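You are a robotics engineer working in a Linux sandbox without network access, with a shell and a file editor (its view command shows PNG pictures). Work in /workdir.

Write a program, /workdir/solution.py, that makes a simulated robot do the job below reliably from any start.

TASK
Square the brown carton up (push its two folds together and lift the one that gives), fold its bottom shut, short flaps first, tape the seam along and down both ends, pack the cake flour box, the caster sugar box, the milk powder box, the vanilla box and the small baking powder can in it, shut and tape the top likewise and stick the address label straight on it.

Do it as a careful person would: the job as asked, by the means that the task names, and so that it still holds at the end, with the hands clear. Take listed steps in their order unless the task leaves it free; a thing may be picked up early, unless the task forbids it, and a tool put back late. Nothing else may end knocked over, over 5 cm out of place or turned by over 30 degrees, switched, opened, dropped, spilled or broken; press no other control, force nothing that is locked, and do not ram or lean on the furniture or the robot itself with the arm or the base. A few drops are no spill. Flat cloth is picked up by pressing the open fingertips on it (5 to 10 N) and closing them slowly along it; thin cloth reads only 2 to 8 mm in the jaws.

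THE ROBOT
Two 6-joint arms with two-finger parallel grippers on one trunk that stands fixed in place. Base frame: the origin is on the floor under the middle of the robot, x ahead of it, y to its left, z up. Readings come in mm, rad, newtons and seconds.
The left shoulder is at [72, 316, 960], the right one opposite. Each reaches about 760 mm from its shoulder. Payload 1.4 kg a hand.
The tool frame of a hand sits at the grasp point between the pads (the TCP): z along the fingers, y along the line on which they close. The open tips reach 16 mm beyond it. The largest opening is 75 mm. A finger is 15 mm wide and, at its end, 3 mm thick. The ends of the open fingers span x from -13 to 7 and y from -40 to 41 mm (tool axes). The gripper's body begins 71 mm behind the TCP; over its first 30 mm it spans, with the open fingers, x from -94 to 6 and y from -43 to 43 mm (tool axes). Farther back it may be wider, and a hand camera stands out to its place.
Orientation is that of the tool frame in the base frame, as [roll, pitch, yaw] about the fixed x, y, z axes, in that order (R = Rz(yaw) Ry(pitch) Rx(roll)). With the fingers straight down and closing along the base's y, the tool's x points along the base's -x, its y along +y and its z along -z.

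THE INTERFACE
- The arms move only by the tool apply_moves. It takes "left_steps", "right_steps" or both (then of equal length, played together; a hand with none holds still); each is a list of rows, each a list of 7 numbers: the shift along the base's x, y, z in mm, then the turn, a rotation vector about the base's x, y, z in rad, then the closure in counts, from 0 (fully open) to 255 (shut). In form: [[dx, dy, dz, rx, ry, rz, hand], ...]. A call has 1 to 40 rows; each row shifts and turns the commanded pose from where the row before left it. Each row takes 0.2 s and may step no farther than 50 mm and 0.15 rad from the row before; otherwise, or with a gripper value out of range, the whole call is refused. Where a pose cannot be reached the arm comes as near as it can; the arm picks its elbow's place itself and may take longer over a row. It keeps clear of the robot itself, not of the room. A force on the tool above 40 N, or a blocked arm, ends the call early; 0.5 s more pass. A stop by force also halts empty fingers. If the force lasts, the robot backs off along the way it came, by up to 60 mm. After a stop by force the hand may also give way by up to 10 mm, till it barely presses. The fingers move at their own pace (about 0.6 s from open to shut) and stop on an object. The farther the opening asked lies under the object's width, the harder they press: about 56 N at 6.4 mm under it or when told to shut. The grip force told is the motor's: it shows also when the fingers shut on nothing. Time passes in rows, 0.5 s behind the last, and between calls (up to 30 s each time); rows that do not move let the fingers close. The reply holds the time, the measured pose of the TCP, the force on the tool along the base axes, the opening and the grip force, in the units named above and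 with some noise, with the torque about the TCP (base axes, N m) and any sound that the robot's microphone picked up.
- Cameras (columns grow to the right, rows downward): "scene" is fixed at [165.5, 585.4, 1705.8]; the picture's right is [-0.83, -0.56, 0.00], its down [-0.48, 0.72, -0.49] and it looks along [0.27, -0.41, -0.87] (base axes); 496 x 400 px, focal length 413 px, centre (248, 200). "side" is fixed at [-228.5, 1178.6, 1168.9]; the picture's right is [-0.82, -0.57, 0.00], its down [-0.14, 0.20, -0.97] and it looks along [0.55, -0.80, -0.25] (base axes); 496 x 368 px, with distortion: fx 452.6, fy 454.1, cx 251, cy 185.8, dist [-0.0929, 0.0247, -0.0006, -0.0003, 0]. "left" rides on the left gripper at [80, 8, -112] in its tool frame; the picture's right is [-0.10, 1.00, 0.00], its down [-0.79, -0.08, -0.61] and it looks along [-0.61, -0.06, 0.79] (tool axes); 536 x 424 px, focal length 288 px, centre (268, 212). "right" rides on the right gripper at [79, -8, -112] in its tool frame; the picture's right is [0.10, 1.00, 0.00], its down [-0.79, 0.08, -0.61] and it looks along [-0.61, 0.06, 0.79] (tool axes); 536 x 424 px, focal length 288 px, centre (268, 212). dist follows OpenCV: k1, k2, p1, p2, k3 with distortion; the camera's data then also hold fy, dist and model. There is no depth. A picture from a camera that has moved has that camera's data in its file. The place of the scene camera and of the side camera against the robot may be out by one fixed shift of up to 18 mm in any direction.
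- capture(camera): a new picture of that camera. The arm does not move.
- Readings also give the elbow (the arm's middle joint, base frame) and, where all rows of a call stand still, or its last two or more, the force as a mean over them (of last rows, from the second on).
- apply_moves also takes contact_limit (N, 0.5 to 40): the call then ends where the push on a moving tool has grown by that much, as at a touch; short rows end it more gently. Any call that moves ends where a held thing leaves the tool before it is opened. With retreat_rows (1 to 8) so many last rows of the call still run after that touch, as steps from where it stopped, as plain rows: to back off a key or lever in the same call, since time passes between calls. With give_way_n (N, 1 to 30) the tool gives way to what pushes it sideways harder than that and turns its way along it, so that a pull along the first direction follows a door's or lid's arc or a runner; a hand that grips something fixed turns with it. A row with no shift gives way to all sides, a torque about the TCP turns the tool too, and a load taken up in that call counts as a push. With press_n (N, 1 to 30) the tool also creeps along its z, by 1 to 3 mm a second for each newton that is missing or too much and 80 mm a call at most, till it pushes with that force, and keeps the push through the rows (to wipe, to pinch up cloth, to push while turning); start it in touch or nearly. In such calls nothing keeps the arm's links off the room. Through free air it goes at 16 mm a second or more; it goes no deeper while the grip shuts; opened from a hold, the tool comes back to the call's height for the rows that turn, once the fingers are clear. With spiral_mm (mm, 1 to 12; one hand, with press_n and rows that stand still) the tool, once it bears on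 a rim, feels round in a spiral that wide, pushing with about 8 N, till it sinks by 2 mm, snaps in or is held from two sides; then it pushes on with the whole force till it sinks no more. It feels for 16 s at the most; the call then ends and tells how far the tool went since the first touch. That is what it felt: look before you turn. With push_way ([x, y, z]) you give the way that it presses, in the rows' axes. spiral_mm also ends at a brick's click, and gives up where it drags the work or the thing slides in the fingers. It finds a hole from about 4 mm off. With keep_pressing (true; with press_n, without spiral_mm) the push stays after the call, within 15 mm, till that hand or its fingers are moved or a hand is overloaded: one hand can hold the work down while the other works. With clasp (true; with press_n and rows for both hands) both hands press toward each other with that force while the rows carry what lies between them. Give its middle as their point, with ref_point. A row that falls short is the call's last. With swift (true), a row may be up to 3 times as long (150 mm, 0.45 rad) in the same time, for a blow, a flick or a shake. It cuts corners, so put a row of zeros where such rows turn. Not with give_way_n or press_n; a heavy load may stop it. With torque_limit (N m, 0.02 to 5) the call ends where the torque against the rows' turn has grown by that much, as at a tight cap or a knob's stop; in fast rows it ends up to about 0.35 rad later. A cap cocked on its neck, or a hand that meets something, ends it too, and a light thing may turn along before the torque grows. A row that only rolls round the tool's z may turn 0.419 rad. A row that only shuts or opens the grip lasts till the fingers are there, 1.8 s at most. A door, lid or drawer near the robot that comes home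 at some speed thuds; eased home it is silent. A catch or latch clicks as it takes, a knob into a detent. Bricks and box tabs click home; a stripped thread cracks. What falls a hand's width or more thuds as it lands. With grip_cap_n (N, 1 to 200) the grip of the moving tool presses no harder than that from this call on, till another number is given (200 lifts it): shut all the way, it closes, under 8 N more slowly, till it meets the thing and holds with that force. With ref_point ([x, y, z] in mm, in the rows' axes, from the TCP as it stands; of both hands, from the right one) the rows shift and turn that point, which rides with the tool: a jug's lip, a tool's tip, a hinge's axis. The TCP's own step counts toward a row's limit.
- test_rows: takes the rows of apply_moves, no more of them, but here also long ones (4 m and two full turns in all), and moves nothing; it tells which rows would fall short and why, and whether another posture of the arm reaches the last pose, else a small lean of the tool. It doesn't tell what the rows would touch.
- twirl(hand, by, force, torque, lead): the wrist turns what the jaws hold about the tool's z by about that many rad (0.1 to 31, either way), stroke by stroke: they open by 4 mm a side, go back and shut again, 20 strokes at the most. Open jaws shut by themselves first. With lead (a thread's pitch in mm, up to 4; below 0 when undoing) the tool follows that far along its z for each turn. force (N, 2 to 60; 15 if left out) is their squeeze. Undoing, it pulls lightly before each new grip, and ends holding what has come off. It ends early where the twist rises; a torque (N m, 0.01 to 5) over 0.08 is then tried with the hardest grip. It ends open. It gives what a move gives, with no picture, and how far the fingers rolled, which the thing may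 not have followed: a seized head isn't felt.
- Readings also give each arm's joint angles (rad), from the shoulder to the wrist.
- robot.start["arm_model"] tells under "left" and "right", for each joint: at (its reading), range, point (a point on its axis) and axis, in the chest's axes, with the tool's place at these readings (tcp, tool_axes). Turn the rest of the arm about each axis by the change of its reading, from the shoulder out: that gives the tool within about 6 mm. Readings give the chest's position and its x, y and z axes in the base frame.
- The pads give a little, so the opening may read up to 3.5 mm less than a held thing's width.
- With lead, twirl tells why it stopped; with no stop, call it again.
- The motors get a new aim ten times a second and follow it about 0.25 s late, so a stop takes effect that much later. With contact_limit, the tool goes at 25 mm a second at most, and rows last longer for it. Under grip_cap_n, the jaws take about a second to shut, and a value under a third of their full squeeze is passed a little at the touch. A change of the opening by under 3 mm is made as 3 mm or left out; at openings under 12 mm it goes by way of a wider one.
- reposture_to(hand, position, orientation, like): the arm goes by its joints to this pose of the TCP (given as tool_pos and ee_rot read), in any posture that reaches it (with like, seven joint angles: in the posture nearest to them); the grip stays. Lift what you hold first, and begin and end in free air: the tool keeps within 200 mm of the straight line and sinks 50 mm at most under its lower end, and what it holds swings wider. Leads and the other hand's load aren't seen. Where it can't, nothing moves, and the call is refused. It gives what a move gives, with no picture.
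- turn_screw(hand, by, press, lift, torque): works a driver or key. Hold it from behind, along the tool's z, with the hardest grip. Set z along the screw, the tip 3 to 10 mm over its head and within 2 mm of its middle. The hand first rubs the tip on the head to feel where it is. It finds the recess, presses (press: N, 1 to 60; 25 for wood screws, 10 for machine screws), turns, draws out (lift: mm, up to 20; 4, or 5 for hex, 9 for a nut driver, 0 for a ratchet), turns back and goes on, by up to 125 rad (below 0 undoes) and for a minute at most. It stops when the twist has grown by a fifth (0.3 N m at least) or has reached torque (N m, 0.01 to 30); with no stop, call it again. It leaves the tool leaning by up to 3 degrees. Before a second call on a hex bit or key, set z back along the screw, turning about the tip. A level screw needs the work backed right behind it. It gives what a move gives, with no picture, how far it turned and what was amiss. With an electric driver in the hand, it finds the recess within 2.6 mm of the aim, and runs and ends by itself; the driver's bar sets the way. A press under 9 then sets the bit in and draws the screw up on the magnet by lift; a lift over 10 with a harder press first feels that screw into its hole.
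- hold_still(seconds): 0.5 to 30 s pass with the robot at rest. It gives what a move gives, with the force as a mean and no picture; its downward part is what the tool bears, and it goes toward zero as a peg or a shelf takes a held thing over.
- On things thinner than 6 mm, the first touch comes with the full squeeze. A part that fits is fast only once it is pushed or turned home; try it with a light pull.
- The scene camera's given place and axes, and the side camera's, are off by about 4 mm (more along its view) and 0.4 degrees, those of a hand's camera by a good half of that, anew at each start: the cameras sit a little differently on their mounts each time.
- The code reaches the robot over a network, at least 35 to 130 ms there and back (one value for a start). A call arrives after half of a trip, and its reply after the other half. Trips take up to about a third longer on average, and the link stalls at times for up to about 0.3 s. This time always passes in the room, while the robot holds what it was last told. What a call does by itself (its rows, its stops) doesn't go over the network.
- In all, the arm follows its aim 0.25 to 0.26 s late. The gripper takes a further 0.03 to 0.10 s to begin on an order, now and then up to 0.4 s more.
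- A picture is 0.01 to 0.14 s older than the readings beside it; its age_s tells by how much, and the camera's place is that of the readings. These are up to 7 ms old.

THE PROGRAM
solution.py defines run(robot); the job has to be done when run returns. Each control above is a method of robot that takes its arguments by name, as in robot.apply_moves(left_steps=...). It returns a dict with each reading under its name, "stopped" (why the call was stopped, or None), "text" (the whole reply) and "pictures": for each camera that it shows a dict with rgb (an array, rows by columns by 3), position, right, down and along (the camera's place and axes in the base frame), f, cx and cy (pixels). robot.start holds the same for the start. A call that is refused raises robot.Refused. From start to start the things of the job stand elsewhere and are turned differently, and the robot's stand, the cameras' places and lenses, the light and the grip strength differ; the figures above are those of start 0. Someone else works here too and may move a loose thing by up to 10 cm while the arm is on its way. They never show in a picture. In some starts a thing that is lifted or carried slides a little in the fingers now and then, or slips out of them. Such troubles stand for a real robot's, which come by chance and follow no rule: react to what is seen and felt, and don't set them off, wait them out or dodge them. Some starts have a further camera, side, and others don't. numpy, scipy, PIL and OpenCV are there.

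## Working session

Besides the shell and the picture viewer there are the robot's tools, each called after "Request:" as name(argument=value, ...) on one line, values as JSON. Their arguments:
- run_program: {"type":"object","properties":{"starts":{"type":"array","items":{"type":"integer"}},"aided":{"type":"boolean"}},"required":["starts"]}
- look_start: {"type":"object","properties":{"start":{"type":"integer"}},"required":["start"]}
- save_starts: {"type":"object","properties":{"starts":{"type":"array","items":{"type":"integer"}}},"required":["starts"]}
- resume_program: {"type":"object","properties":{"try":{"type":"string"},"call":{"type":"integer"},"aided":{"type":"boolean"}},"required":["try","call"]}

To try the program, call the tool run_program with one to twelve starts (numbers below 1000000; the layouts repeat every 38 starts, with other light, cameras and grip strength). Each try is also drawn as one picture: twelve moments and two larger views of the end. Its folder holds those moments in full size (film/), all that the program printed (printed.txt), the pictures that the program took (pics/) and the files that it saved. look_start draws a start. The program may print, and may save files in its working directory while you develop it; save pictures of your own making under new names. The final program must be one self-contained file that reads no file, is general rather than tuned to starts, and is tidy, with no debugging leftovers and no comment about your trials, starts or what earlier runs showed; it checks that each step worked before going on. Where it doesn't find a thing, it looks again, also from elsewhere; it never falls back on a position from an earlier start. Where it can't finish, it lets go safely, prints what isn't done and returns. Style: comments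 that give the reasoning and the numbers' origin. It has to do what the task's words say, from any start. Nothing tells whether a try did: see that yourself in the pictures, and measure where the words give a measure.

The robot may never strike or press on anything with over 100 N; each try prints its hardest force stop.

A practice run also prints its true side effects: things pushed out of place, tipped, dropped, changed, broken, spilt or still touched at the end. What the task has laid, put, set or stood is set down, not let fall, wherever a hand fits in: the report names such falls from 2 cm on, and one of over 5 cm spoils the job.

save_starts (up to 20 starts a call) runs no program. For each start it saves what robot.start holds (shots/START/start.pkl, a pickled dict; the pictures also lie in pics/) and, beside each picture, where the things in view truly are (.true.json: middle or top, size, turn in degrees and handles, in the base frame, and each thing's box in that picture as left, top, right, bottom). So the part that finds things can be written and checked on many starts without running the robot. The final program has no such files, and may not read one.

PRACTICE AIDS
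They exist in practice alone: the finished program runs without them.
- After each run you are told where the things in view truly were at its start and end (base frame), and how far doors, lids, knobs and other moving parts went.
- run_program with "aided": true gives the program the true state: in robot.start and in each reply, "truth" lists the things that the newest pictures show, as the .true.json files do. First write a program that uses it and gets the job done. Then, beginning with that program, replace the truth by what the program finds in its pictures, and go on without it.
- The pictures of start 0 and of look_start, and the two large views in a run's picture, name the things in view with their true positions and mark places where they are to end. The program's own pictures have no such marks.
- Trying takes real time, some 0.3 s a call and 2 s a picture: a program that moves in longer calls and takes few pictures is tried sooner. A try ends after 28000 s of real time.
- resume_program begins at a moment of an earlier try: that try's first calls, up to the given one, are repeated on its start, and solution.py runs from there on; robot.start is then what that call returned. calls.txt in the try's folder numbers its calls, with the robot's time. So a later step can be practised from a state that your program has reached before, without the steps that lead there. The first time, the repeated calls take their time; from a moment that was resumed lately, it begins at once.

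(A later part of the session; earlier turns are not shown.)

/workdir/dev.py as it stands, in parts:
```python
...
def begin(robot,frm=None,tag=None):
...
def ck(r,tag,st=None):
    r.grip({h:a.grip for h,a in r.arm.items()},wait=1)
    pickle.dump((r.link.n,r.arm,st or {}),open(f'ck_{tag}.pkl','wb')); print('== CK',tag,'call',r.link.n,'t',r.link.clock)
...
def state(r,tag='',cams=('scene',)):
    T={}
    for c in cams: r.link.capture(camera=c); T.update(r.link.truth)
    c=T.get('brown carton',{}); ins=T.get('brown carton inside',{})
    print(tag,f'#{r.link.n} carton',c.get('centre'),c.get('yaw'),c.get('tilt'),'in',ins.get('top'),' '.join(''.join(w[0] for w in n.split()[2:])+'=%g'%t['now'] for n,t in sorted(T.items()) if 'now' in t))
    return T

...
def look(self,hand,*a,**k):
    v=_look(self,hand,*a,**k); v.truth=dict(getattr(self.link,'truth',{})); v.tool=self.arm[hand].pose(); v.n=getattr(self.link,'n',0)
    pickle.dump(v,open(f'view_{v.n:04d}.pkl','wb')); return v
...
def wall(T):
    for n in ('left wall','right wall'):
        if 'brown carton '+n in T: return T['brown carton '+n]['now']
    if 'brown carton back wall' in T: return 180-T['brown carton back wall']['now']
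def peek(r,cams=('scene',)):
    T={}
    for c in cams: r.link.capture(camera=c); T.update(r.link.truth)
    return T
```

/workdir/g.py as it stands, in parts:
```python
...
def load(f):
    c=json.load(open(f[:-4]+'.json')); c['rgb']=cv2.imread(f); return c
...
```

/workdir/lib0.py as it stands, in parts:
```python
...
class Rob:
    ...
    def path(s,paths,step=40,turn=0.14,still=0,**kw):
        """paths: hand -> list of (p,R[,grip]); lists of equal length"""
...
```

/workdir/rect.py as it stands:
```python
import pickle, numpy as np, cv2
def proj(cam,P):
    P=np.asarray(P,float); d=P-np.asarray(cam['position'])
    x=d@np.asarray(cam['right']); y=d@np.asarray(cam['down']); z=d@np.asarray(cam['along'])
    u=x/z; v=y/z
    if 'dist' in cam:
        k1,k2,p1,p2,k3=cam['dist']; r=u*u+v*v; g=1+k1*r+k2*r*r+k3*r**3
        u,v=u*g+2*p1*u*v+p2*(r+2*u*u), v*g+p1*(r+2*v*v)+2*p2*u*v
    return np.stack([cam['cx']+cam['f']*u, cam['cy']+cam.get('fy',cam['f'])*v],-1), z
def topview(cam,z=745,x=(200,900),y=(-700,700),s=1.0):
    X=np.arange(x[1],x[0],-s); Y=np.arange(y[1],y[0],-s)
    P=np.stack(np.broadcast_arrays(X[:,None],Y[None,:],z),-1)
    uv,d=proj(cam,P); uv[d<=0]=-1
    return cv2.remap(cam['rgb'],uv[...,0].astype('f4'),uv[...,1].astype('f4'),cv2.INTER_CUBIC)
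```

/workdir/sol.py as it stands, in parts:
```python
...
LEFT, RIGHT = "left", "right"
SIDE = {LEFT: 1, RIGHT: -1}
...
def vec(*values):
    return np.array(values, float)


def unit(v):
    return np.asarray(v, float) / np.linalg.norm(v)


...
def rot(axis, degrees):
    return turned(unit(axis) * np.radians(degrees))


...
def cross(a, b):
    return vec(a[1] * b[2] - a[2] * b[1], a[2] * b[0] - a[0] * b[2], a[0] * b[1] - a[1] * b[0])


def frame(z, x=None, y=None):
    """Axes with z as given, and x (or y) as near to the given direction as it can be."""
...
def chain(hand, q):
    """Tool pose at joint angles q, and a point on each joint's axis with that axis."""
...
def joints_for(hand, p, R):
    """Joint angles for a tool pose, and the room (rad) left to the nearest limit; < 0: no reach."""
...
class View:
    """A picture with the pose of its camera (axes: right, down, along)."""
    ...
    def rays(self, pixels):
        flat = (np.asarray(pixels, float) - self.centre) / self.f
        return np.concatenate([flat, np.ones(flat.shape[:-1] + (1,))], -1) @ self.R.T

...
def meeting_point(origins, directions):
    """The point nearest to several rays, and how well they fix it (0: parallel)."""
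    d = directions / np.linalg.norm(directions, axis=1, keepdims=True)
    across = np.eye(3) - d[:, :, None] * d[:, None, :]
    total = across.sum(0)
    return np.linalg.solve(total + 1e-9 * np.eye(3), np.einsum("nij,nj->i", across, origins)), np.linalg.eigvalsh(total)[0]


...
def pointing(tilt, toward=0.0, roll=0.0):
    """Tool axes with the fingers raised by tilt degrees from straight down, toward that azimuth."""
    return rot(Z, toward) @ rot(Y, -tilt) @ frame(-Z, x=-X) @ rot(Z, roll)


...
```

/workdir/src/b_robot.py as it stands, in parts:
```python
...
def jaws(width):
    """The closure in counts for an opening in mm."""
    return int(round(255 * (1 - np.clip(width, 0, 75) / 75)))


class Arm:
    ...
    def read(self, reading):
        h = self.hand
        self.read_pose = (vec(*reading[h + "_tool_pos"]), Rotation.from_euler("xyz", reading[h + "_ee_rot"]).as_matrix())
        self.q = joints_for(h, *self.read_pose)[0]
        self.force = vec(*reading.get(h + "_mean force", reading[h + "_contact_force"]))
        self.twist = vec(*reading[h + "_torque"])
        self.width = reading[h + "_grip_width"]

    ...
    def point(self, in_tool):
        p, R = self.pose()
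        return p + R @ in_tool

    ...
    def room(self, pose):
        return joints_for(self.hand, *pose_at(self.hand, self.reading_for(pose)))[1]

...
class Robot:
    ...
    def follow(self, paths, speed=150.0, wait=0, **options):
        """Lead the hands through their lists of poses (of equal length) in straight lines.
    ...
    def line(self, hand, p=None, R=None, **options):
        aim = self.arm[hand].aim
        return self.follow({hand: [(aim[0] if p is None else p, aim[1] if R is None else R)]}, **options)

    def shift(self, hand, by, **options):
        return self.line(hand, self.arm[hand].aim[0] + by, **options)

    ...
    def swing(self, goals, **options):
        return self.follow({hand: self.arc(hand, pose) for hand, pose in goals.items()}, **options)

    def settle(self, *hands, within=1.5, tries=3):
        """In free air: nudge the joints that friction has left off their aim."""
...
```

```bash
cd /workdir
cat > ex.py <<'E'
from dev import *
def square(r,C,u,along=-25,wr=7):
    v=cross(Z,u); C=C+along*u; A=C+110*v; Cc=C-260*v; yaw=np.degrees(np.arctan2(u[1],u[0]))
    R={h:rot(u,-s*35)@pointing(33,yaw,0) for h,s in SIDE.items()}
    w={LEFT:0,RIGHT:wr}
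    tip={h:vec(7,-s*(3+w[h]/2),16) for h,s in SIDE.items()}
    hz={h:(w[h]+6)*np.sin(np.radians(35)) for h in SIDE}
    at=lambda h,p:(p-R[h]@tip[h],R[h])
    now=lambda h:r.arm[h].point(tip[h])
    def go(a,b,**k): r.follow({LEFT:[at(LEFT,a)],RIGHT:[at(RIGHT,b)]},**k)
    def push(F,d=v):
        for h,s in SIDE.items(): r.arm[h].push=(-s*F*d,tip[h])
    def tell(t): print(t,now(LEFT),now(RIGHT),'d',round(np.linalg.norm(now(LEFT)-now(RIGHT)),1),'F',r.arm[RIGHT].force,'wall',wall(peek(r)))
    for h in SIDE: r.arm[h].grip=jaws(w[h])
    a,c=A+hz[LEFT]*Z,Cc+hz[RIGHT]*Z
    r.swing({LEFT:at(LEFT,a+12*v+90*Z),RIGHT:at(RIGHT,c-14*v+90*Z)})
    go(a+12*v+18*Z,c-14*v+18*Z,speed=80,wait=1); r.settle(*SIDE,tries=2)
    go(a+12*v-4*Z,c-14*v-4*Z,speed=40,wait=1); tell('touch')
    a[2],c[2]=now(LEFT)[2],now(RIGHT)[2]
    push(4); go(a-2*Z,c-2*Z,speed=25,wait=1); tell('meet')
    push(9); go(a-2*Z,c-2*Z,wait=2); tell('push')
    span=np.linalg.norm(now(LEFT)-now(RIGHT))
    assert 360<span<376
    a,c=now(LEFT),now(RIGHT); v=unit((a-c)*[1,1,0]); B=c+150*v-5.2*Z
    def corner(t): t=np.radians(t); return B+150*(-v*np.cos(t)+Z*np.sin(t))
    last=2
    for th,F in ((4,15),(9,20),(24,16),(45,6),(70,3),(100,3)):
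        push(F,unit(a-corner(th)))
        ts=np.linspace(last,th,2+int((th-last)/12))[1:]; last=th
        r.follow({LEFT:[at(LEFT,a-2*Z)]*len(ts),RIGHT:[at(RIGHT,corner(t)) for t in ts]},speed=60,wait=1); tell('th%d'%th)
        if th==24: assert np.linalg.norm(now(LEFT)-now(RIGHT))<span-4
    return dict(a=a,B=B,v=v,u=cross(v,Z),R=R,tip=tip)
E
cat > solution.py <<'E'
import sys; sys.path.insert(0,'/workdir')
from ex import *
def run(robot):
    r,st=begin(robot,'009','cal')
    c=peek(r)['brown carton inside']; u=rot(Z,c['yaw']+90)@X
    s=square(r,vec(*c['top'][:2],740)+44.5*u,u); st.update(s)
    ck(r,'sq',st)
    a,B,u,v,R,tip=(st[k] for k in 'a B u v R tip'.split())
    at=lambda h,p:(p-R[h]@tip[h],R[h])
    def C(t,rad=149): t=np.radians(t); return B+rad*(-v*np.cos(t)+Z*np.sin(t))
    for h in SIDE: r.arm[h].push=(0*Z,tip[h])
    r.follow({LEFT:[at(LEFT,a+30*v+70*Z-20*u),at(LEFT,a+100*v+230*Z-120*u)]},speed=150); state(r,'left off')
    last=100
    for th in (115,130,145,160):
        r.follow({RIGHT:[at(RIGHT,C(t)) for t in np.linspace(last,th,4)[1:]]},speed=60,wait=2); w=wall(state(r,'at%d'%th))
        assert abs(w-th)<12
        out=[]
        for t in range(th-10,70,-10):
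            r.follow({RIGHT:[at(RIGHT,C(t))]},speed=80,wait=1); out.append((t,wall(peek(r)))); last=t
            if out[-1][1]>t+8: break
        print(out)
        if out[-1][1]>t+8: break
    r.shift(RIGHT,-30*v+40*Z,wait=2); state(r,'released')
    r.link.hold_still(seconds=10); state(r,'10s')
    ck(r,'over',st)
E
```

```text
(no output)
```

Request:
resume_program(try="009_start36", call=25, aided=true)

```text
start 36: the program crashed; ended at 69 s after 27 calls; force stops 0; side effects: none; picture: runs/017_start36/film.png
truly, at the start (base frame, mm): brown carton middle [423.0, 95.0, 742.0], turned -88.0 degrees; cake flour box middle [457.0, 333.0, 764.0], turned -170.0 degrees; brown carton inside top [379.0, 94.0, 818.0], turned -88.0 degrees; caster sugar box middle [442.0, 417.0, 761.0], turned -170.0 degrees; milk powder box middle [472.0, 500.0, 759.0], turned -170.0 degrees; vanilla box middle [455.0, 566.0, 758.0], turned -170.0 degrees; small baking powder can middle [365.0, 514.0, 764.0], turned -170.0 degrees; address label middle [393.0, -417.0, 823.0], turned -88.0 degrees; brown carton back bottom flap middle [338.0, -57.0, 751.0], turned to 0.0 degrees (shut 90.0, open 0.0); brown carton front bottom flap middle [334.0, 92.0, 742.0], turned to 0.0 degrees (shut 90.0, open 0.0); brown carton left bottom flap middle [337.0, 128.0, 748.0], turned to 0.0 degrees (shut 90.0, open 0.0); brown carton back wall middle [427.0, -55.0, 751.0], turned to 178.0 degrees (shut 90.0, open 0.0); brown carton left wall middle [422.0, 130.0, 748.0], turned to 2.0 degrees (shut 90.0, open 0.0); brown carton back top flap middle [516.0, -53.0, 751.0], turned to 0.0 degrees (shut 90.0, open 0.0); brown carton front top flap middle [512.0, 97.0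, 742.0], turned to 0.0 degrees (shut 90.0, open 0.0); brown carton left top flap middle [507.0, 132.0, 748.0], turned to 0.0 degrees (shut 90.0, open 0.0)
truly, at the end (base frame, mm): brown carton middle [425.0, 129.0, 742.0], turned -91.0 degrees; cake flour box middle [457.0, 333.0, 764.0], turned -170.0 degrees; brown carton inside top [380.0, 130.0, 818.0], turned -91.0 degrees; caster sugar box middle [442.0, 417.0, 761.0], turned -170.0 degrees; milk powder box middle [472.0, 500.0, 759.0], turned -170.0 degrees; vanilla box middle [455.0, 566.0, 758.0], turned -170.0 degrees; small baking powder can middle [365.0, 514.0, 764.0], turned -170.0 degrees; address label middle [393.0, -417.0, 823.0], turned -88.0 degrees; brown carton back wall middle [422.0, -21.0, 751.0], turned to 178.0 degrees (shut 90.0, open 0.0); brown carton back bottom flap middle [333.0, -19.0, 751.0], turned to 0.0 degrees (shut 90.0, open 0.0); brown carton back top flap middle [511.0, -22.0, 751.0], turned to 0.0 degrees (shut 90.0, open 0.0); brown carton left wall middle [425.0, 164.0, 748.0], turned to 2.0 degrees (shut 90.0, open 0.0); brown carton front bottom flap middle [336.0, 131.0, 742.0], turned to 0.0 degrees (shut 90.0, open 0.0); brown carton front top flap middle [514.0, 127.0, 742.0], turned to 0.0 degrees (shut 90.0, open 0.0); brown carton left bottom flap middle [340.0, 166.0, 748.0], turned to 0.0 degrees (shut 90.0, open 0.0); brown carton left top flap middle [510.0, 163.0, 748.0], turned to 0.0 degrees (shut 90.0, open 0.0)
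truly, parts that move: brown carton back bottom flap turns from 90 (shut) to 0 (open) degrees: 0 at the start, 0 to 0 on the way, 0 at the end; brown carton front bottom flap turns from 90 (shut) to 0 (open) degrees: 0 at the start, 0 to 0 on the way, 0 at the end; brown carton left bottom flap turns from 90 (shut) to 0 (open) degrees: 0 at the start, 0 to 0 on the way, 0 at the end; brown carton back wall turns from 90 (shut) to 0 (open) degrees: 178 at the start, 178 to 178 on the way, 178 at the end; brown carton left wall turns from 90 (shut) to 0 (open) degrees: 2 at the start, 2 to 2 on the way, 2 at the end; brown carton back top flap turns from 90 (shut) to 0 (open) degrees: 0 at the start, 0 to 0 on the way, 0 at the end; brown carton front top flap turns from 90 (shut) to 0 (open) degrees: 0 at the start, 0 to 0 on the way, 0 at the end; brown carton left top flap turns from 90 (shut) to 0 (open) degrees: 0 at the start, 0 to 0 on the way, 0 at the end
Traceback (most recent call last):
  File "solution.py", line 16, in run
    assert abs(w-th)<12
           ^^^^^^^^^^^^
AssertionError
```

```bash
cd /workdir; cat $(ls -d runs/* | tail -1)/log.txt
```

```text
touch [397.2 216.4 743. ] [ 410.2 -179.2  745.2] d 395.9 F [-1.5  0.6  3.1] wall 2.0
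meet [397.6 202.3 746.8] [ 409.3 -163.6  746.6] d 366.1 F [-0.4 -5.4  4.2] wall 2.0
push [398.7 201.5 747.3] [ 410.9 -162.7  746.6] d 364.5 F [  0.5 -10.1   3. ] wall 2.0
th4 [381.  152.4 767.4] [ 388.6 -114.5  768.6] d 267.0 F [-1.3  0.7 -2.9] wall 2.0
th9 [370.5 136.  778. ] [376.7 -97.2 789.8] d 233.5 F [-0.1  0.6 -2.2] wall 2.0
th24 [373.6 139.4 777.1] [377.  -99.6 816.5] d 242.2 F [-0.3 -0.1 -3. ] wall 2.0
th45 [395.2 172.8 761. ] [ 396.8 -101.   846.8] d 286.9 F [-0.6 -0.7 -3.1] wall 2.0
th70 [400.6 183.8 756.4] [399.3 -55.8 877. ] d 268.2 F [-0.6 -0.7 -2.8] wall 2.0
th100 [401.  184.5 756.4] [397.2  17.2 885.4] d 211.3 F [-2.9 -2.8  0.7] wall 2.0
== CK sq call 48 t 64.2
left off #50 carton [425.0, 129.0, 742.0] -91.0 0 in [380.0, 130.0, 818.0] bbf=0 btf=0 bw=178 fbf=0 ftf=0 lbf=0 ltf=0 lw=2
at115 #52 carton [425.0, 129.0, 742.0] -91.0 0 in [380.0, 130.0, 818.0] bbf=0 btf=0 bw=178 fbf=0 ftf=0 lbf=0 ltf=0 lw=2
```

```bash
cd /workdir
python3 - <<'E'
s=open('ex.py').read()
old=s[s.index("    a[2],c[2]=now(LEFT)"):s.index("    def corner")]
new='''    a=now(LEFT); c[2]=now(RIGHT)[2]; span=lambda:np.linalg.norm(now(LEFT)-now(RIGHT))
    r.line(RIGHT,*at(RIGHT,c-14*v+2*Z),speed=30,wait=1); r.settle(RIGHT,within=1,tries=2); tell('hover')
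    c=c+v*((a-c)@v-370)
    for k in range(3):
        r.line(RIGHT,*at(RIGHT,c+8*v+(2+2*k)*Z),speed=30,wait=1); tell('meet')
        if span()<374: break
    a,z=now(LEFT),c[2]; c=now(RIGHT); c[2]=z
    push(4); go(a-3*Z,c-3*Z,wait=1); tell('push')
    assert 365<span()<375
    push(9); go(a-3*Z,c-2*Z,wait=1); tell('push')
    assert 365<span()<375
    span0=span(); a,c=now(LEFT),now(RIGHT); v=unit((a-c)*[1,1,0]); B=c+150*v-5.2*Z
'''
s=s.replace(old,new).replace("if th==24: assert np.linalg.norm(now(LEFT)-now(RIGHT))<span-4","if th<=24: assert span()>span0-20\n        if th==24: assert span()<span0-4").replace("a+12*v","a+9*v")
open('ex.py','w').write(s)
E
```

```text
(no output)
```

Request:
resume_program(try="009_start36", call=25, aided=true)

```text
start 36: the program crashed; ended at 82 s after 44 calls; force stops 0; side effects: kit carton right is still touched; kit carton back is still touched; picture: runs/018_start36/film.png
truly, at the start (base frame, mm): brown carton middle [423.0, 95.0, 742.0], turned -88.0 degrees; cake flour box middle [457.0, 333.0, 764.0], turned -170.0 degrees; brown carton inside top [379.0, 94.0, 818.0], turned -88.0 degrees; caster sugar box middle [442.0, 417.0, 761.0], turned -170.0 degrees; milk powder box middle [472.0, 500.0, 759.0], turned -170.0 degrees; vanilla box middle [455.0, 566.0, 758.0], turned -170.0 degrees; small baking powder can middle [365.0, 514.0, 764.0], turned -170.0 degrees; address label middle [393.0, -417.0, 823.0], turned -88.0 degrees; brown carton back bottom flap middle [338.0, -57.0, 751.0], turned to 0.0 degrees (shut 90.0, open 0.0); brown carton front bottom flap middle [334.0, 92.0, 742.0], turned to 0.0 degrees (shut 90.0, open 0.0); brown carton left bottom flap middle [337.0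, 128.0, 748.0], turned to 0.0 degrees (shut 90.0, open 0.0); brown carton back wall middle [427.0, -55.0, 751.0], turned to 178.0 degrees (shut 90.0, open 0.0); brown carton left wall middle [422.0, 130.0, 748.0], turned to 2.0 degrees (shut 90.0, open 0.0); brown carton back top flap middle [516.0, -53.0, 751.0], turned to 0.0 degrees (shut 90.0, open 0.0); brown carton front top flap middle [512.0, 97.0, 742.0], turned to 0.0 degrees (shut 90.0, open 0.0); brown carton left top flap middle [507.0, 132.0, 748.0], turned to 0.0 degrees (shut 90.0, open 0.0)
truly, at the end (base frame, mm): brown carton middle [416.0, 150.0, 742.0], turned -86.0 degrees; cake flour box middle [457.0, 333.0, 764.0], turned -170.0 degrees; brown carton inside top [371.0, 146.0, 818.0], turned -86.0 degrees; caster sugar box middle [442.0, 417.0, 761.0], turned -170.0 degrees; milk powder box middle [472.0, 501.0, 759.0], turned -170.0 degrees; vanilla box middle [455.0, 567.0, 758.0], turned -170.0 degrees; small baking powder can middle [365.0, 514.0, 764.0], turned -170.0 degrees; address label middle [393.0, -417.0, 823.0], turned -88.0 degrees; brown carton right wall middle [421.0, 72.0, 812.0], turned to 116.6 degrees (shut 90.0, open 0.0); brown carton right bottom flap middle [337.0, 66.0, 811.0], turned to -0.0 degrees (shut 90.0, open 0.0); brown carton right top flap middle [506.0, 78.0, 811.0], turned to -0.0 degrees (shut 90.0, open 0.0); brown carton back wall middle [411.0, 217.0, 879.0], turned to 63.4 degrees (shut 90.0, open 0.0); brown carton back bottom flap middle [322.0, 211.0, 879.0], turned to 0.0 degrees (shut 90.0, open 0.0); brown carton back top flap middle [500.0, 223.0, 879.0], turned to 0.0 degrees (shut 90.0, open 0.0); brown carton front bottom flap middle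 [327.0, 143.0, 742.0], turned to 0.0 degrees (shut 90.0, open 0.0); brown carton left bottom flap middle [321.0, 289.0, 810.0], turned to 0.0 degrees (shut 90.0, open 0.0)
truly, parts that move: brown carton back bottom flap turns from 90 (shut) to 0 (open) degrees: 0 at the start, 0 to 0 on the way, 0 at the end; brown carton front bottom flap turns from 90 (shut) to 0 (open) degrees: 0 at the start, 0 to 0 on the way, 0 at the end; brown carton left bottom flap turns from 90 (shut) to 0 (open) degrees: 0 at the start, 0 to 0 on the way, 0 at the end; brown carton back wall turns from 90 (shut) to 0 (open) degrees: 178 at the start, 63.4 to 178 on the way, 63.4 at the end; brown carton left wall turns from 90 (shut) to 0 (open) degrees: 2 at the start, 2 to 116.6 on the way, 116.6 at the end; brown carton back top flap turns from 90 (shut) to 0 (open) degrees: 0 at the start, 0 to 0 on the way, 0 at the end; brown carton front top flap turns from 90 (shut) to 0 (open) degrees: 0 at the start, 0 to 0 on the way, 0 at the end; brown carton left top flap turns from 90 (shut) to 0 (open) degrees: 0 at the start, 0 to 0 on the way, 0 at the end
Traceback (most recent call last):
  File "solution.py", line 16, in run
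    assert abs(w-th)<12
           ^^^^^^^^^^^^
AssertionError
```

```bash
cd /workdir; cat $(ls -d runs/* | tail -1)/log.txt
```

```text
touch [390.  211.7 741.2] [ 410.5 -179.2  746. ] d 391.4 F [-1.8  0.5  3. ] wall 2.0
hover [391.  211.4 741.3] [ 405.  -179.4  746.9] d 391.2 F [ 2.2  1.1 -2.2] wall 2.0
meet [391.2 211.4 741.2] [ 404.9 -155.8  745. ] d 367.5 F [ 1.7 -1.8  1.3] wall 2.0
push [391.3 211.2 740.4] [ 402.8 -156.7  744.3] d 368.1 F [ 0.8 -2.3  1.9] wall 2.0
push [391.6 211.8 740.1] [ 402.8 -156.2  745.1] d 368.2 F [ 1.3 -6.9 -0.5] wall 2.0
th4 [392.8 212.5 739.2] [ 394.2 -155.9  745.9] d 368.5 F [  2.5 -11.8  -3.3] wall 2.0
th9 [393.  212.4 738.7] [ 392.  -155.3  758.2] d 368.2 F [  1.7 -17.5  -2.2] wall 6.6
th24 [392.9 211.5 739.6] [ 404.1 -141.9  807. ] d 359.9 F [ -0.8 -15.9   2.8] wall 25.8
th45 [391.7 210.3 740.3] [ 405.4 -112.   850.9] d 341.1 F [-0.2 -6.  -0.1] wall 45.8
th70 [391.7 209.9 740.7] [404.4 -58.5 886.2] d 305.5 F [-1.  -4.1 -0.8] wall 71.1
th100 [391.6 209.8 740.7] [400.8  16.8 893.1] d 246.0 F [-3.2 -5.8  1.7] wall 102.2
== CK sq call 55 t 69.2
left off #57 carton [415.0, 107.0, 742.0] -87.0 0 in [371.0, 105.0, 818.0] bbf=0 btf=0 bw=78.7 fbf=0 ftf=0 lbf=0 lw=101.3 rtf=-0
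at115 #59 carton [416.0, 113.0, 742.0] -87.0 0 in [371.0, 111.0, 818.0] bbf=0 btf=0 bw=66.8 fbf=0 ftf=0 lbf=0 lw=113.2 rtf=-0
[(105, 105.1), (95, 94.6), (85, 84.3), (75, 73.6)]
at130 #69 carton [416.0, 150.0, 742.0] -86.0 0 in [371.0, 146.0, 818.0] bbf=0 btf=0 bw=63.4 fbf=0 ftf=0 lbf=0 rbf=-0 rtf=-0
```

```bash
cd /workdir
cat > solution.py <<'E'
import sys; sys.path.insert(0,'/workdir')
from ex import *
def run(robot):
    r,st=begin(robot,'018','sq')
    a,B,u,v,R,tip=(st[k] for k in 'a B u v R tip'.split())
    at=lambda h,p:(p-R[h]@tip[h],R[h])
    def C(t,rad=149): t=np.radians(t); return B+rad*(-v*np.cos(t)+Z*np.sin(t))
    r.arm[LEFT].push=(0*Z,tip[LEFT]); r.arm[RIGHT].push=(-4*Z+.5*v,tip[RIGHT])
    r.line(RIGHT,*at(RIGHT,C(90)))
    r.follow({LEFT:[at(LEFT,a+30*v+70*Z-20*u)]},speed=150); T=state(r,'left off')
    f=T['brown carton left bottom flap']; print(f); H=vec(*f['pivot'])
    t=vec(0,0,16)
    def P(phi,out=0):
        p=H+rot(Z,phi)@(-52*u+(5+out)*v); RR=pointing(68,np.interp(phi,[0,90,140],[-40,-25,-5]),-90)
        return p-RR@t,RR
    for ph in (-20,0,45,90,140): print(ph,r.arm[LEFT].room(P(ph)),P(ph)[1][:,0])
    p,RR=P(-20); r.swing({LEFT:(p+vec(-30,20,60),RR)}); r.line(LEFT,*P(-20))
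    ang=lambda:peek(r,('left',)).get('brown carton left bottom flap',{}).get('now')
    last=-20
    for mx,hold in ((20,0),(45,0),(70,0),(90,0),(90,10),(110,0),(130,0),(145,0)):
        r.follow({LEFT:[P(x) for x in np.linspace(last,mx,7)[1:]]},speed=100,wait=2); m=ang()
        if hold: r.link.hold_still(seconds=hold)
        last=max(-20,mx-110)
        r.follow({LEFT:[P(x) for x in np.linspace(mx,last,7)[1:]]},speed=100,wait=2); b=ang(); r.link.hold_still(seconds=2)
        print('max',mx,m,'rest',b,ang(),'finger at',last)
    r.look(LEFT); state(r,'end')
    r.link.hold_still(seconds=20); state(r,'20s')
    r.shift(RIGHT,-40*v+30*Z,wait=2); state(r,'released')
E
```

```text
(no output)
```

Request:
resume_program(try="018_start36", call=55, aided=true)

```text
start 36: the program crashed; ended at 74 s after 5 calls; force stops 0; side effects: kit carton right is still touched; kit carton back is still touched; picture: runs/019_start36/film.png
truly, at the start (base frame, mm): brown carton middle [423.0, 95.0, 742.0], turned -88.0 degrees; cake flour box middle [457.0, 333.0, 764.0], turned -170.0 degrees; brown carton inside top [379.0, 94.0, 818.0], turned -88.0 degrees; caster sugar box middle [442.0, 417.0, 761.0], turned -170.0 degrees; milk powder box middle [472.0, 500.0, 759.0], turned -170.0 degrees; vanilla box middle [455.0, 566.0, 758.0], turned -170.0 degrees; small baking powder can middle [365.0, 514.0, 764.0], turned -170.0 degrees; address label middle [393.0, -417.0, 823.0], turned -88.0 degrees; brown carton back bottom flap middle [338.0, -57.0, 751.0], turned to 0.0 degrees (shut 90.0, open 0.0); brown carton front bottom flap middle [334.0, 92.0, 742.0], turned to 0.0 degrees (shut 90.0, open 0.0); brown carton left bottom flap middle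 [337.0, 128.0, 748.0], turned to 0.0 degrees (shut 90.0, open 0.0); brown carton back wall middle [427.0, -55.0, 751.0], turned to 178.0 degrees (shut 90.0, open 0.0); brown carton left wall middle [422.0, 130.0, 748.0], turned to 2.0 degrees (shut 90.0, open 0.0); brown carton back top flap middle [516.0, -53.0, 751.0], turned to 0.0 degrees (shut 90.0, open 0.0); brown carton front top flap middle [512.0, 97.0, 742.0], turned to 0.0 degrees (shut 90.0, open 0.0); brown carton left top flap middle [507.0, 132.0, 748.0], turned to 0.0 degrees (shut 90.0, open 0.0)
truly, at the end (base frame, mm): brown carton middle [417.0, 102.0, 742.0], turned -87.0 degrees; cake flour box middle [457.0, 333.0, 764.0], turned -170.0 degrees; brown carton inside top [373.0, 100.0, 818.0], turned -87.0 degrees; caster sugar box middle [442.0, 417.0, 761.0], turned -170.0 degrees; milk powder box middle [472.0, 500.0, 759.0], turned -170.0 degrees; vanilla box middle [455.0, 566.0, 758.0], turned -170.0 degrees; small baking powder can middle [365.0, 514.0, 764.0], turned -170.0 degrees; address label middle [393.0, -417.0, 823.0], turned -88.0 degrees; brown carton left bottom flap middle [326.0, 214.0, 818.0], turned to 0.0 degrees (shut 90.0, open 0.0); brown carton right wall middle [423.0, -5.0, 819.0], turned to 93.7 degrees (shut 90.0, open 0.0); brown carton left wall middle [411.0, 219.0, 818.0], turned to 93.7 degrees (shut 90.0, open 0.0); brown carton right bottom flap middle [339.0, -9.0, 818.0], turned to -0.0 degrees (shut 90.0, open 0.0); brown carton back wall middle [417.0, 112.0, 895.0], turned to 86.3 degrees (shut 90.0, open 0.0); brown carton right top flap middle [508.0, 0.0, 818.0], turned to -0.0 degrees (shut 90.0, open 0.0); brown carton back bottom flap middle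 [328.0, 107.0, 895.0], turned to 0.0 degrees (shut 90.0, open 0.0); brown carton back top flap middle [505.0, 117.0, 895.0], turned to 0.0 degrees (shut 90.0, open 0.0)
truly, parts that move: brown carton back bottom flap turns from 90 (shut) to 0 (open) degrees: 0 at the start, 0 to 0 on the way, 0 at the end; brown carton front bottom flap turns from 90 (shut) to 0 (open) degrees: 0 at the start, 0 to 0 on the way, 0 at the end; brown carton left bottom flap turns from 90 (shut) to 0 (open) degrees: 0 at the start, 0 to 0 on the way, 0 at the end; brown carton back wall turns from 90 (shut) to 0 (open) degrees: 178 at the start, 77.8 to 178 on the way, 86.3 at the end; brown carton left wall turns from 90 (shut) to 0 (open) degrees: 2 at the start, 2 to 102.2 on the way, 93.7 at the end; brown carton back top flap turns from 90 (shut) to 0 (open) degrees: 0 at the start, 0 to 0 on the way, 0 at the end; brown carton front top flap turns from 90 (shut) to 0 (open) degrees: 0 at the start, 0 to 0 on the way, 0 at the end; brown carton left top flap turns from 90 (shut) to 0 (open) degrees: 0 at the start, 0 to 0 on the way, 0 at the end
Traceback (most recent call last):
  File "solution.py", line 21, in run
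    r.follow({LEFT:[P(x) for x in np.linspace(last,mx,7)[1:]]},speed=100,wait=2); m=ang()
    ~~~~~~~~^^^^^^^^^^^^^^^^^^^^^^^^^^^^^^^^^^^^^^^^^^^^^^^^^^^^^^^^^^^^^^^^^^^^
  File "/workdir/sol.py", line 271, in follow
    raise Trouble(f"the {hand} arm cannot reach {np.round(pose[0])}")
sol.Trouble: the left arm cannot reach [301. 216. 824.]
```

```bash
cd /workdir; cat $(ls -d runs/* | tail -1)/log.txt
```

```text
left off #58 carton [417.0, 102.0, 742.0] -87.0 0 in [373.0, 100.0, 818.0] bbf=0 btf=0 bw=86.2 fbf=0 lbf=0 ltf=0 lw=93.8 rtf=-0
{'name': 'brown carton left bottom flap', 'centre': [326.0, 214.0, 818.0], 'handles': [[296.0, 214.0, 842.0]], 'moves': 'turns', 'axis': [0.0, 0.07, 1.0], 'pivot': [364.0, 216.0, 818.0], 'now': 0.0, 'shut_open': [90.0, 0.0]}
-20 0.07437178923031684 [-0.6 -0.8 -0. ]
0 0.01728638356708645 [-0.6 -0.8 -0. ]
45 -0.48657527938659095 [-0.5 -0.8 -0. ]
90 -0.3995265204312721 [-0.4 -0.9 -0. ]
140 -0.26092216747449615 [-0.1 -1.  -0. ]
   ! 60 apply_moves left hand out of reach, approached as far as the arm can: row 3 (row 3: the arm would meet the robot's body; short by 20.0 mm and 0.017 rad)
```

```bash
cd /workdir
python3 - <<'E'
s=open('solution.py').read()
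s=s.replace("left bottom flap","back bottom flap")
old=s[s.index("    def P(phi"):s.index("    ang=lambda")]
new='''    def P(phi,out=0):
        p=H+rot(v,-phi)@(-52*u+(5+out)*Z); RR=pointing(np.interp(phi,[0,90,145],[25,50,72]),-25,np.interp(phi,[0,90],[70,75]))
        return p-RR@t,RR
    for ph in (-20,0,45,90,145): print(ph,r.arm[LEFT].room(P(ph)),P(ph)[0],P(ph)[1][:,0])
    r.shift(LEFT,vec(-40,40,200)); r.swing({LEFT:P(-20,30)}); r.line(LEFT,*P(-20))
'''
s=s.replace(old,new).replace("peek(r,('left',))","peek(r)")
open('solution.py','w').write(s)
E
python3 - <<'E'
from sol import *
np.set_printoptions(precision=2,suppress=True)
H=vec(373,109,895);u=X;v=Y;t=vec(0,0,16)
for roll in (-75,75):
  for phi in (-20,0,45,90,145):
    p=H+rot(v,-phi)@(-52*u+5*Z); RR=pointing(np.interp(phi,[0,90,145],[25,50,72]),-25,roll)
    q,room=joints_for(LEFT,p-RR@t,RR); print(roll,phi,p,round(room,2),RR[:,0],chain(LEFT,q)[2][3:5].round(0).tolist())
E
```

```text
-75 -20 [325.85 109.   917.48] 0.69 [-0.62 -0.78 -0.11] [[256.0, 191.0, 1155.0], [283.0, 176.0, 1088.0]]
-75 0 [321. 109. 900.] 0.68 [-0.62 -0.78 -0.11] [[251.0, 191.0, 1137.0], [278.0, 176.0, 1070.0]]
-75 45 [332.69 109.   861.77] 0.45 [-0.59 -0.79 -0.16] [[219.0, 212.0, 1072.0], [258.0, 191.0, 1013.0]]
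-75 90 [368. 109. 843.] 0.31 [-0.56 -0.81 -0.2 ] [[215.0, 227.0, 1016.0], [266.0, 203.0, 969.0]]
-75 145 [412.73 109.   861.08] 0.17 [-0.48 -0.84 -0.25] [[211.0, 244.0, 951.0], [277.0, 219.0, 928.0]]
75 -20 [325.85 109.   917.48] 0.89 [ 0.2   0.97 -0.11] [[227.0, 120.0, 1155.0], [247.0, 99.0, 1088.0]]
75 0 [321. 109. 900.] 0.84 [ 0.2   0.97 -0.11] [[223.0, 120.0, 1138.0], [243.0, 99.0, 1070.0]]
75 45 [332.69 109.   861.77] 0.54 [ 0.22  0.96 -0.16] [[194.0, 146.0, 1074.0], [222.0, 114.0, 1013.0]]
75 90 [368. 109. 843.] 0.37 [ 0.26  0.95 -0.2 ] [[192.0, 166.0, 1018.0], [230.0, 126.0, 969.0]]
75 145 [412.73 109.   861.08] 0.22 [ 0.34  0.91 -0.25] [[188.0, 188.0, 952.0], [241.0, 142.0, 928.0]]
```

Request:
resume_program(try="018_start36", call=55, aided=true)

```text
start 36: the program ran to its end; ended at 178 s after 61 calls; force stops 0; side effects: none; picture: runs/020_start36/film.png
truly, at the start (base frame, mm): brown carton middle [423.0, 95.0, 742.0], turned -88.0 degrees; cake flour box middle [457.0, 333.0, 764.0], turned -170.0 degrees; brown carton inside top [379.0, 94.0, 818.0], turned -88.0 degrees; caster sugar box middle [442.0, 417.0, 761.0], turned -170.0 degrees; milk powder box middle [472.0, 500.0, 759.0], turned -170.0 degrees; vanilla box middle [455.0, 566.0, 758.0], turned -170.0 degrees; small baking powder can middle [365.0, 514.0, 764.0], turned -170.0 degrees; address label middle [393.0, -417.0, 823.0], turned -88.0 degrees; brown carton back bottom flap middle [338.0, -57.0, 751.0], turned to 0.0 degrees (shut 90.0, open 0.0); brown carton front bottom flap middle [334.0, 92.0, 742.0], turned to 0.0 degrees (shut 90.0, open 0.0); brown carton left bottom flap middle [337.0, 128.0, 748.0], turned to 0.0 degrees (shut 90.0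, open 0.0); brown carton back wall middle [427.0, -55.0, 751.0], turned to 178.0 degrees (shut 90.0, open 0.0); brown carton left wall middle [422.0, 130.0, 748.0], turned to 2.0 degrees (shut 90.0, open 0.0); brown carton back top flap middle [516.0, -53.0, 751.0], turned to 0.0 degrees (shut 90.0, open 0.0); brown carton front top flap middle [512.0, 97.0, 742.0], turned to 0.0 degrees (shut 90.0, open 0.0); brown carton left top flap middle [507.0, 132.0, 748.0], turned to 0.0 degrees (shut 90.0, open 0.0)
truly, at the end (base frame, mm): brown carton middle [506.0, 136.0, 742.0], turned -105.0 degrees; cake flour box middle [457.0, 333.0, 764.0], turned -170.0 degrees; caster sugar box middle [442.0, 417.0, 761.0], turned -170.0 degrees; milk powder box middle [472.0, 501.0, 759.0], turned -170.0 degrees; vanilla box middle [455.0, 567.0, 758.0], turned -170.0 degrees; small baking powder can middle [365.0, 514.0, 764.0], turned -170.0 degrees; address label middle [393.0, -417.0, 823.0], turned -88.0 degrees; brown carton back bottom flap middle [403.0, 88.0, 864.0], turned to 19.0 degrees (shut 90.0, open 0.0); brown carton right bottom flap middle [384.0, 12.0, 806.0], turned to -6.9 degrees (shut 90.0, open 0.0); brown carton right wall middle [467.0, -7.0, 808.0], turned to 60.7 degrees (shut 90.0, open 0.0); brown carton back wall middle [487.0, 66.0, 876.0], turned to 119.3 degrees (shut 90.0, open 0.0); brown carton front bottom flap middle [420.0, 160.0, 742.0], turned to 0.0 degrees (shut 90.0, open 0.0); brown carton left bottom flap middle [443.0, 230.0, 810.0], turned to 1.5 degrees (shut 90.0, open 0.0); brown carton right top flap middle [549.0, -29.0, 808.0], turned to -0.0 degrees (shut 90.0, open 0.0); brown carton back top flap middle [572.0, 42.0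, 876.0], turned to 0.0 degrees (shut 90.0, open 0.0); brown carton left wall middle [526.0, 209.0, 810.0], turned to 60.7 degrees (shut 90.0, open 0.0)
truly, parts that move: brown carton back bottom flap turns from 90 (shut) to 0 (open) degrees: 0 at the start, 0 to 60.6 on the way, 19 at the end; brown carton front bottom flap turns from 90 (shut) to 0 (open) degrees: 0 at the start, 0 to 0 on the way, 0 at the end; brown carton left bottom flap turns from 90 (shut) to 0 (open) degrees: 0 at the start, 0 to 1.6 on the way, 1.5 at the end; brown carton back wall turns from 90 (shut) to 0 (open) degrees: 178 at the start, 77.8 to 178 on the way, 119.3 at the end; brown carton left wall turns from 90 (shut) to 0 (open) degrees: 2 at the start, 2 to 102.2 on the way, 60.7 at the end; brown carton back top flap turns from 90 (shut) to 0 (open) degrees: 0 at the start, 0 to 0 on the way, 0 at the end; brown carton front top flap turns from 90 (shut) to 0 (open) degrees: 0 at the start, 0 to 0 on the way, 0 at the end; brown carton left top flap turns from 90 (shut) to 0 (open) degrees: 0 at the start, 0 to 0 on the way, 0 at the end
```

```bash
cd /workdir; cat $(ls -d runs/* | tail -1)/log.txt
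```

```text
left off #58 carton [417.0, 102.0, 742.0] -87.0 0 in None bbf=0 btf=0 bw=86.2 lbf=0 ltf=0 lw=93.8 rbf=-0 rtf=-0 rw=93.8
{'name': 'brown carton back bottom flap', 'centre': [328.0, 107.0, 895.0], 'handles': [[300.0, 70.0, 895.0]], 'moves': 'turns', 'axis': [0.06, -1.0, 0.0], 'pivot': [366.0, 109.0, 895.0], 'now': 0.0, 'shut_open': [90.0, 0.0]}
-20 0.9057436344229104 [312.7 110.4 932. ] [ 0.1  1.  -0.1]
0 0.8421633995595665 [307.9 110.3 914.5] [ 0.1  1.  -0.1]
45 0.5325220233436632 [316.9 111.9 874.5] [ 0.2  1.  -0.2]
90 0.3547854627635574 [349.9 114.  853.3] [ 0.3  0.9 -0.2]
145 0.14136533464991596 [391.9 116.6 866. ] [ 0.3  0.9 -0.2]
max 20 13.0 rest 1.5 1.5 finger at -20
max 45 50.4 rest 23.5 23.5 finger at -20
max 70 60.6 rest 30.8 30.8 finger at -20
max 90 56.4 rest 30.9 30.9 finger at -20
max 90 35.5 rest 25.0 25.0 finger at -20
max 110 28.8 rest 20.1 20.1 finger at 0
max 130 23.1 rest 15.7 15.7 finger at 20
max 145 18.4 rest 18.5 18.5 finger at 35
end #112 carton [506.0, 136.0, 742.0] -105.0 0 in None bbf=18.5 btf=0 bw=114 fbf=0 lbf=1.5 lw=66 rbf=-5 rtf=-0 rw=66
20s #114 carton [506.0, 136.0, 742.0] -105.0 0 in None bbf=18.5 btf=0 bw=114.3 fbf=0 lbf=1.5 lw=65.7 rbf=-5.1 rtf=-0 rw=65.7
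released #116 carton [506.0, 136.0, 742.0] -105.0 0 in None bbf=19 btf=0 bw=119.3 fbf=0 lbf=1.5 lw=60.7 rbf=-6.9 rtf=-0 rw=60.7
```

```bash
cd /workdir
cat > t2.py <<'E'
import pickle,numpy as np,cv2,itertools
from rect import proj
ims=[]
for s,c in ((36,'scene'),(36,'side'),(3,'scene'),(7,'scene')):
    P=pickle.load(open(f'shots/{s}/start.pkl','rb'))['pictures']
    if c not in P: c='scene'
    cam=P[c]; im=cv2.resize(cam['rgb'][:,:,::-1],None,fx=1.2,fy=1.2)
    B=np.array(list(itertools.product((-80,120),(-400,400),(830,893))))
    uv=proj(cam,B)[0]*1.2
    for i in range(8):
        for j in range(i):
            if bin(i^j).count('1')==1: cv2.line(im,tuple(map(int,uv[i])),tuple(map(int,uv[j])),(0,255,0),1)
    ims.append(cv2.copyMakeBorder(im,0,480-im.shape[0],0,0,0)[:480,:595])
cv2.imwrite('v/a.png',np.vstack([np.hstack(ims[:2]),np.hstack(ims[2:])]))
E
python3 t2.py
```

```text
(no output)
```

View /workdir/v/a.png

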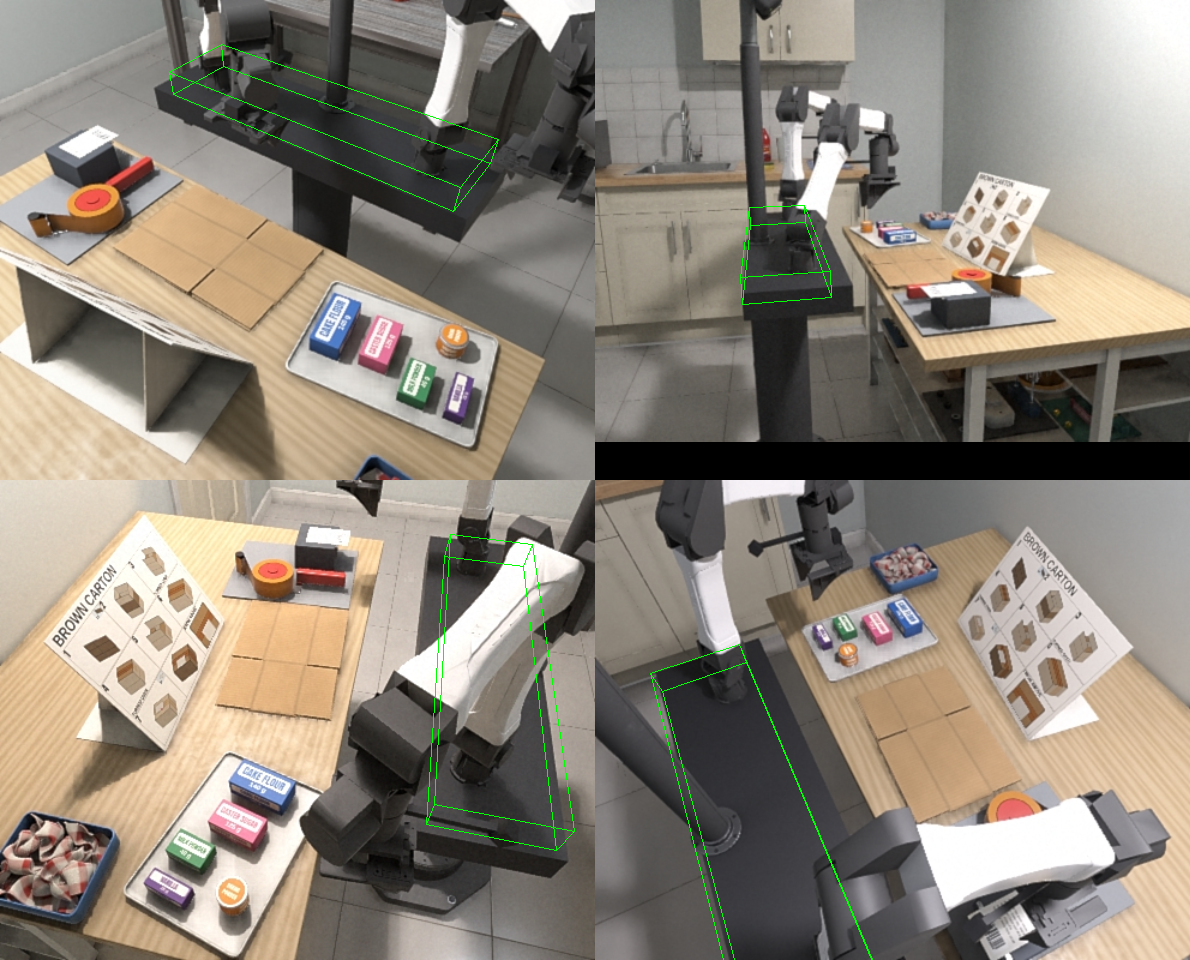

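```bash
cd /workdir; cat > t2.py <<'E'
from dev import *
def V(s,c): return View(pickle.load(open(f'shots/{s}/start.pkl','rb'))['pictures'][c])
a,b,c=V(36,'scene'),V(36,'side'),V(3,'scene')
def tri(*o): return meeting_point(np.array([v.p for v,_ in o]),np.array([v.rays(vec(*p)/1.2) for v,p in o]))[0]
print(tri((a,(155,88)),(b,(258,285)),(c,(429,57))),tri((a,(432,215)),(c,(410,346))),tri((a,(157,110)),(b,(258,311))))
E
python3 t2.py
cat > t3.py <<'E'
from dev import *
import itertools
def gunposes(c,az,top,beta,flip,psis=(-10,10,55,40),ga=-69):
    t=rot(Z,az)@X  # travel
    out=[]
    for s,z,psi in ((-126,-50,psis[0]),(-122,8,psis[0]),(-100,12,psis[1]),(0,12,psis[1]),(100,12,psis[1]),(122,8,psis[2]),(126,-50,psis[2]),(126,-50,psis[3])):
        roller=vec(*c,top+z)+s*t
        a=-Z*np.cos(np.radians(psi))-t*np.sin(np.radians(psi)); b=-t*np.cos(np.radians(psi))+Z*np.sin(np.radians(psi)); cc=cross(a,b)
        p=roller+a*(ga-141)+b*33
        z_=-cc*np.cos(np.radians(beta))+a*np.sin(np.radians(beta))
        out.append((p,frame(z_,y=-b if flip else b)))
    return out
def body(h,pose):
    q,room=joints_for(h,*pose); p,R,pts,_=chain(h,q)
    S=[(pts[3],45),(pts[4],45),(p+R@vec(-44,0,-110),45),(p+R@vec(85,0,-112),25),(p,20)]
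    d=min(np.linalg.norm(np.maximum(0,np.abs(s-vec(40,0,820))-vec(135,440,35)))-r for s,r in S)
    return room,d
if __name__=='__main__':
  for flip in (0,1):
    for beta in (0,25,45):
        res=[]
        for az in range(-180,180,15):
            for x in (330,370,410,450):
                for y in (-60,0,60):
                    m=[body(RIGHT,P) for top in (916,845) for P in gunposes((x,y),az,top,beta,flip)]
                    res.append((round(min(min(r,d/150) for r,d in m),2),az,x,y))
        res.sort(reverse=True); best={}
        for r in res: best.setdefault(r[1],r)
        print(flip,beta,[tuple(map(float,b)) for b in list(best.values())[:7]])
E
python3 t3.py
```

```text
[ 166.8 -418.2  863.2] [136.5 376.3 801.7] [ 168.6 -419.2  798. ]
0 0 [(-0.91, 165.0, 450.0, 60.0), (-0.91, 150.0, 450.0, 60.0), (-0.91, 135.0, 450.0, 60.0), (-0.91, 120.0, 450.0, 60.0), (-0.91, 105.0, 450.0, 60.0), (-0.91, 90.0, 450.0, 60.0), (-0.91, 75.0, 450.0, 0.0)]
0 25 [(-0.36, -180.0, 330.0, -60.0), (-0.47, 165.0, 450.0, -60.0), (-0.71, -165.0, 330.0, -60.0), (-0.74, 150.0, 450.0, -60.0), (-0.89, 90.0, 410.0, -60.0), (-0.92, 105.0, 330.0, 0.0), (-0.93, 135.0, 450.0, -60.0)]
0 45 [(-0.69, 165.0, 410.0, 0.0), (-0.72, -180.0, 330.0, 60.0), (-0.77, 150.0, 450.0, -60.0), (-0.93, 120.0, 330.0, -60.0), (-0.95, 135.0, 330.0, -60.0), (-1.02, 105.0, 370.0, -60.0), (-1.04, -165.0, 330.0, -60.0)]
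1 0 [(0.46, 105.0, 450.0, -60.0), (0.39, 120.0, 450.0, 0.0), (0.24, 135.0, 450.0, 60.0), (0.19, 150.0, 450.0, 60.0), (0.09, 165.0, 330.0, 60.0), (0.04, 90.0, 370.0, -60.0), (-0.11, -180.0, 330.0, 60.0)]
1 25 [(0.34, 120.0, 450.0, -60.0), (0.3, 150.0, 370.0, 0.0), (0.3, 135.0, 410.0, 0.0), (0.04, 165.0, 330.0, 0.0), (-0.57, -180.0, 330.0, 0.0), (-0.61, 105.0, 450.0, -60.0), (-1.15, -165.0, 330.0, -60.0)]
1 45 [(-0.17, 135.0, 370.0, -60.0), (-0.18, 150.0, 330.0, -60.0), (-0.64, 165.0, 330.0, -60.0), (-0.82, 120.0, 450.0, -60.0), (-1.07, -180.0, 330.0, -60.0), (-1.45, -165.0, 330.0, -60.0), (-1.59, -60.0, 330.0, -60.0)]
```

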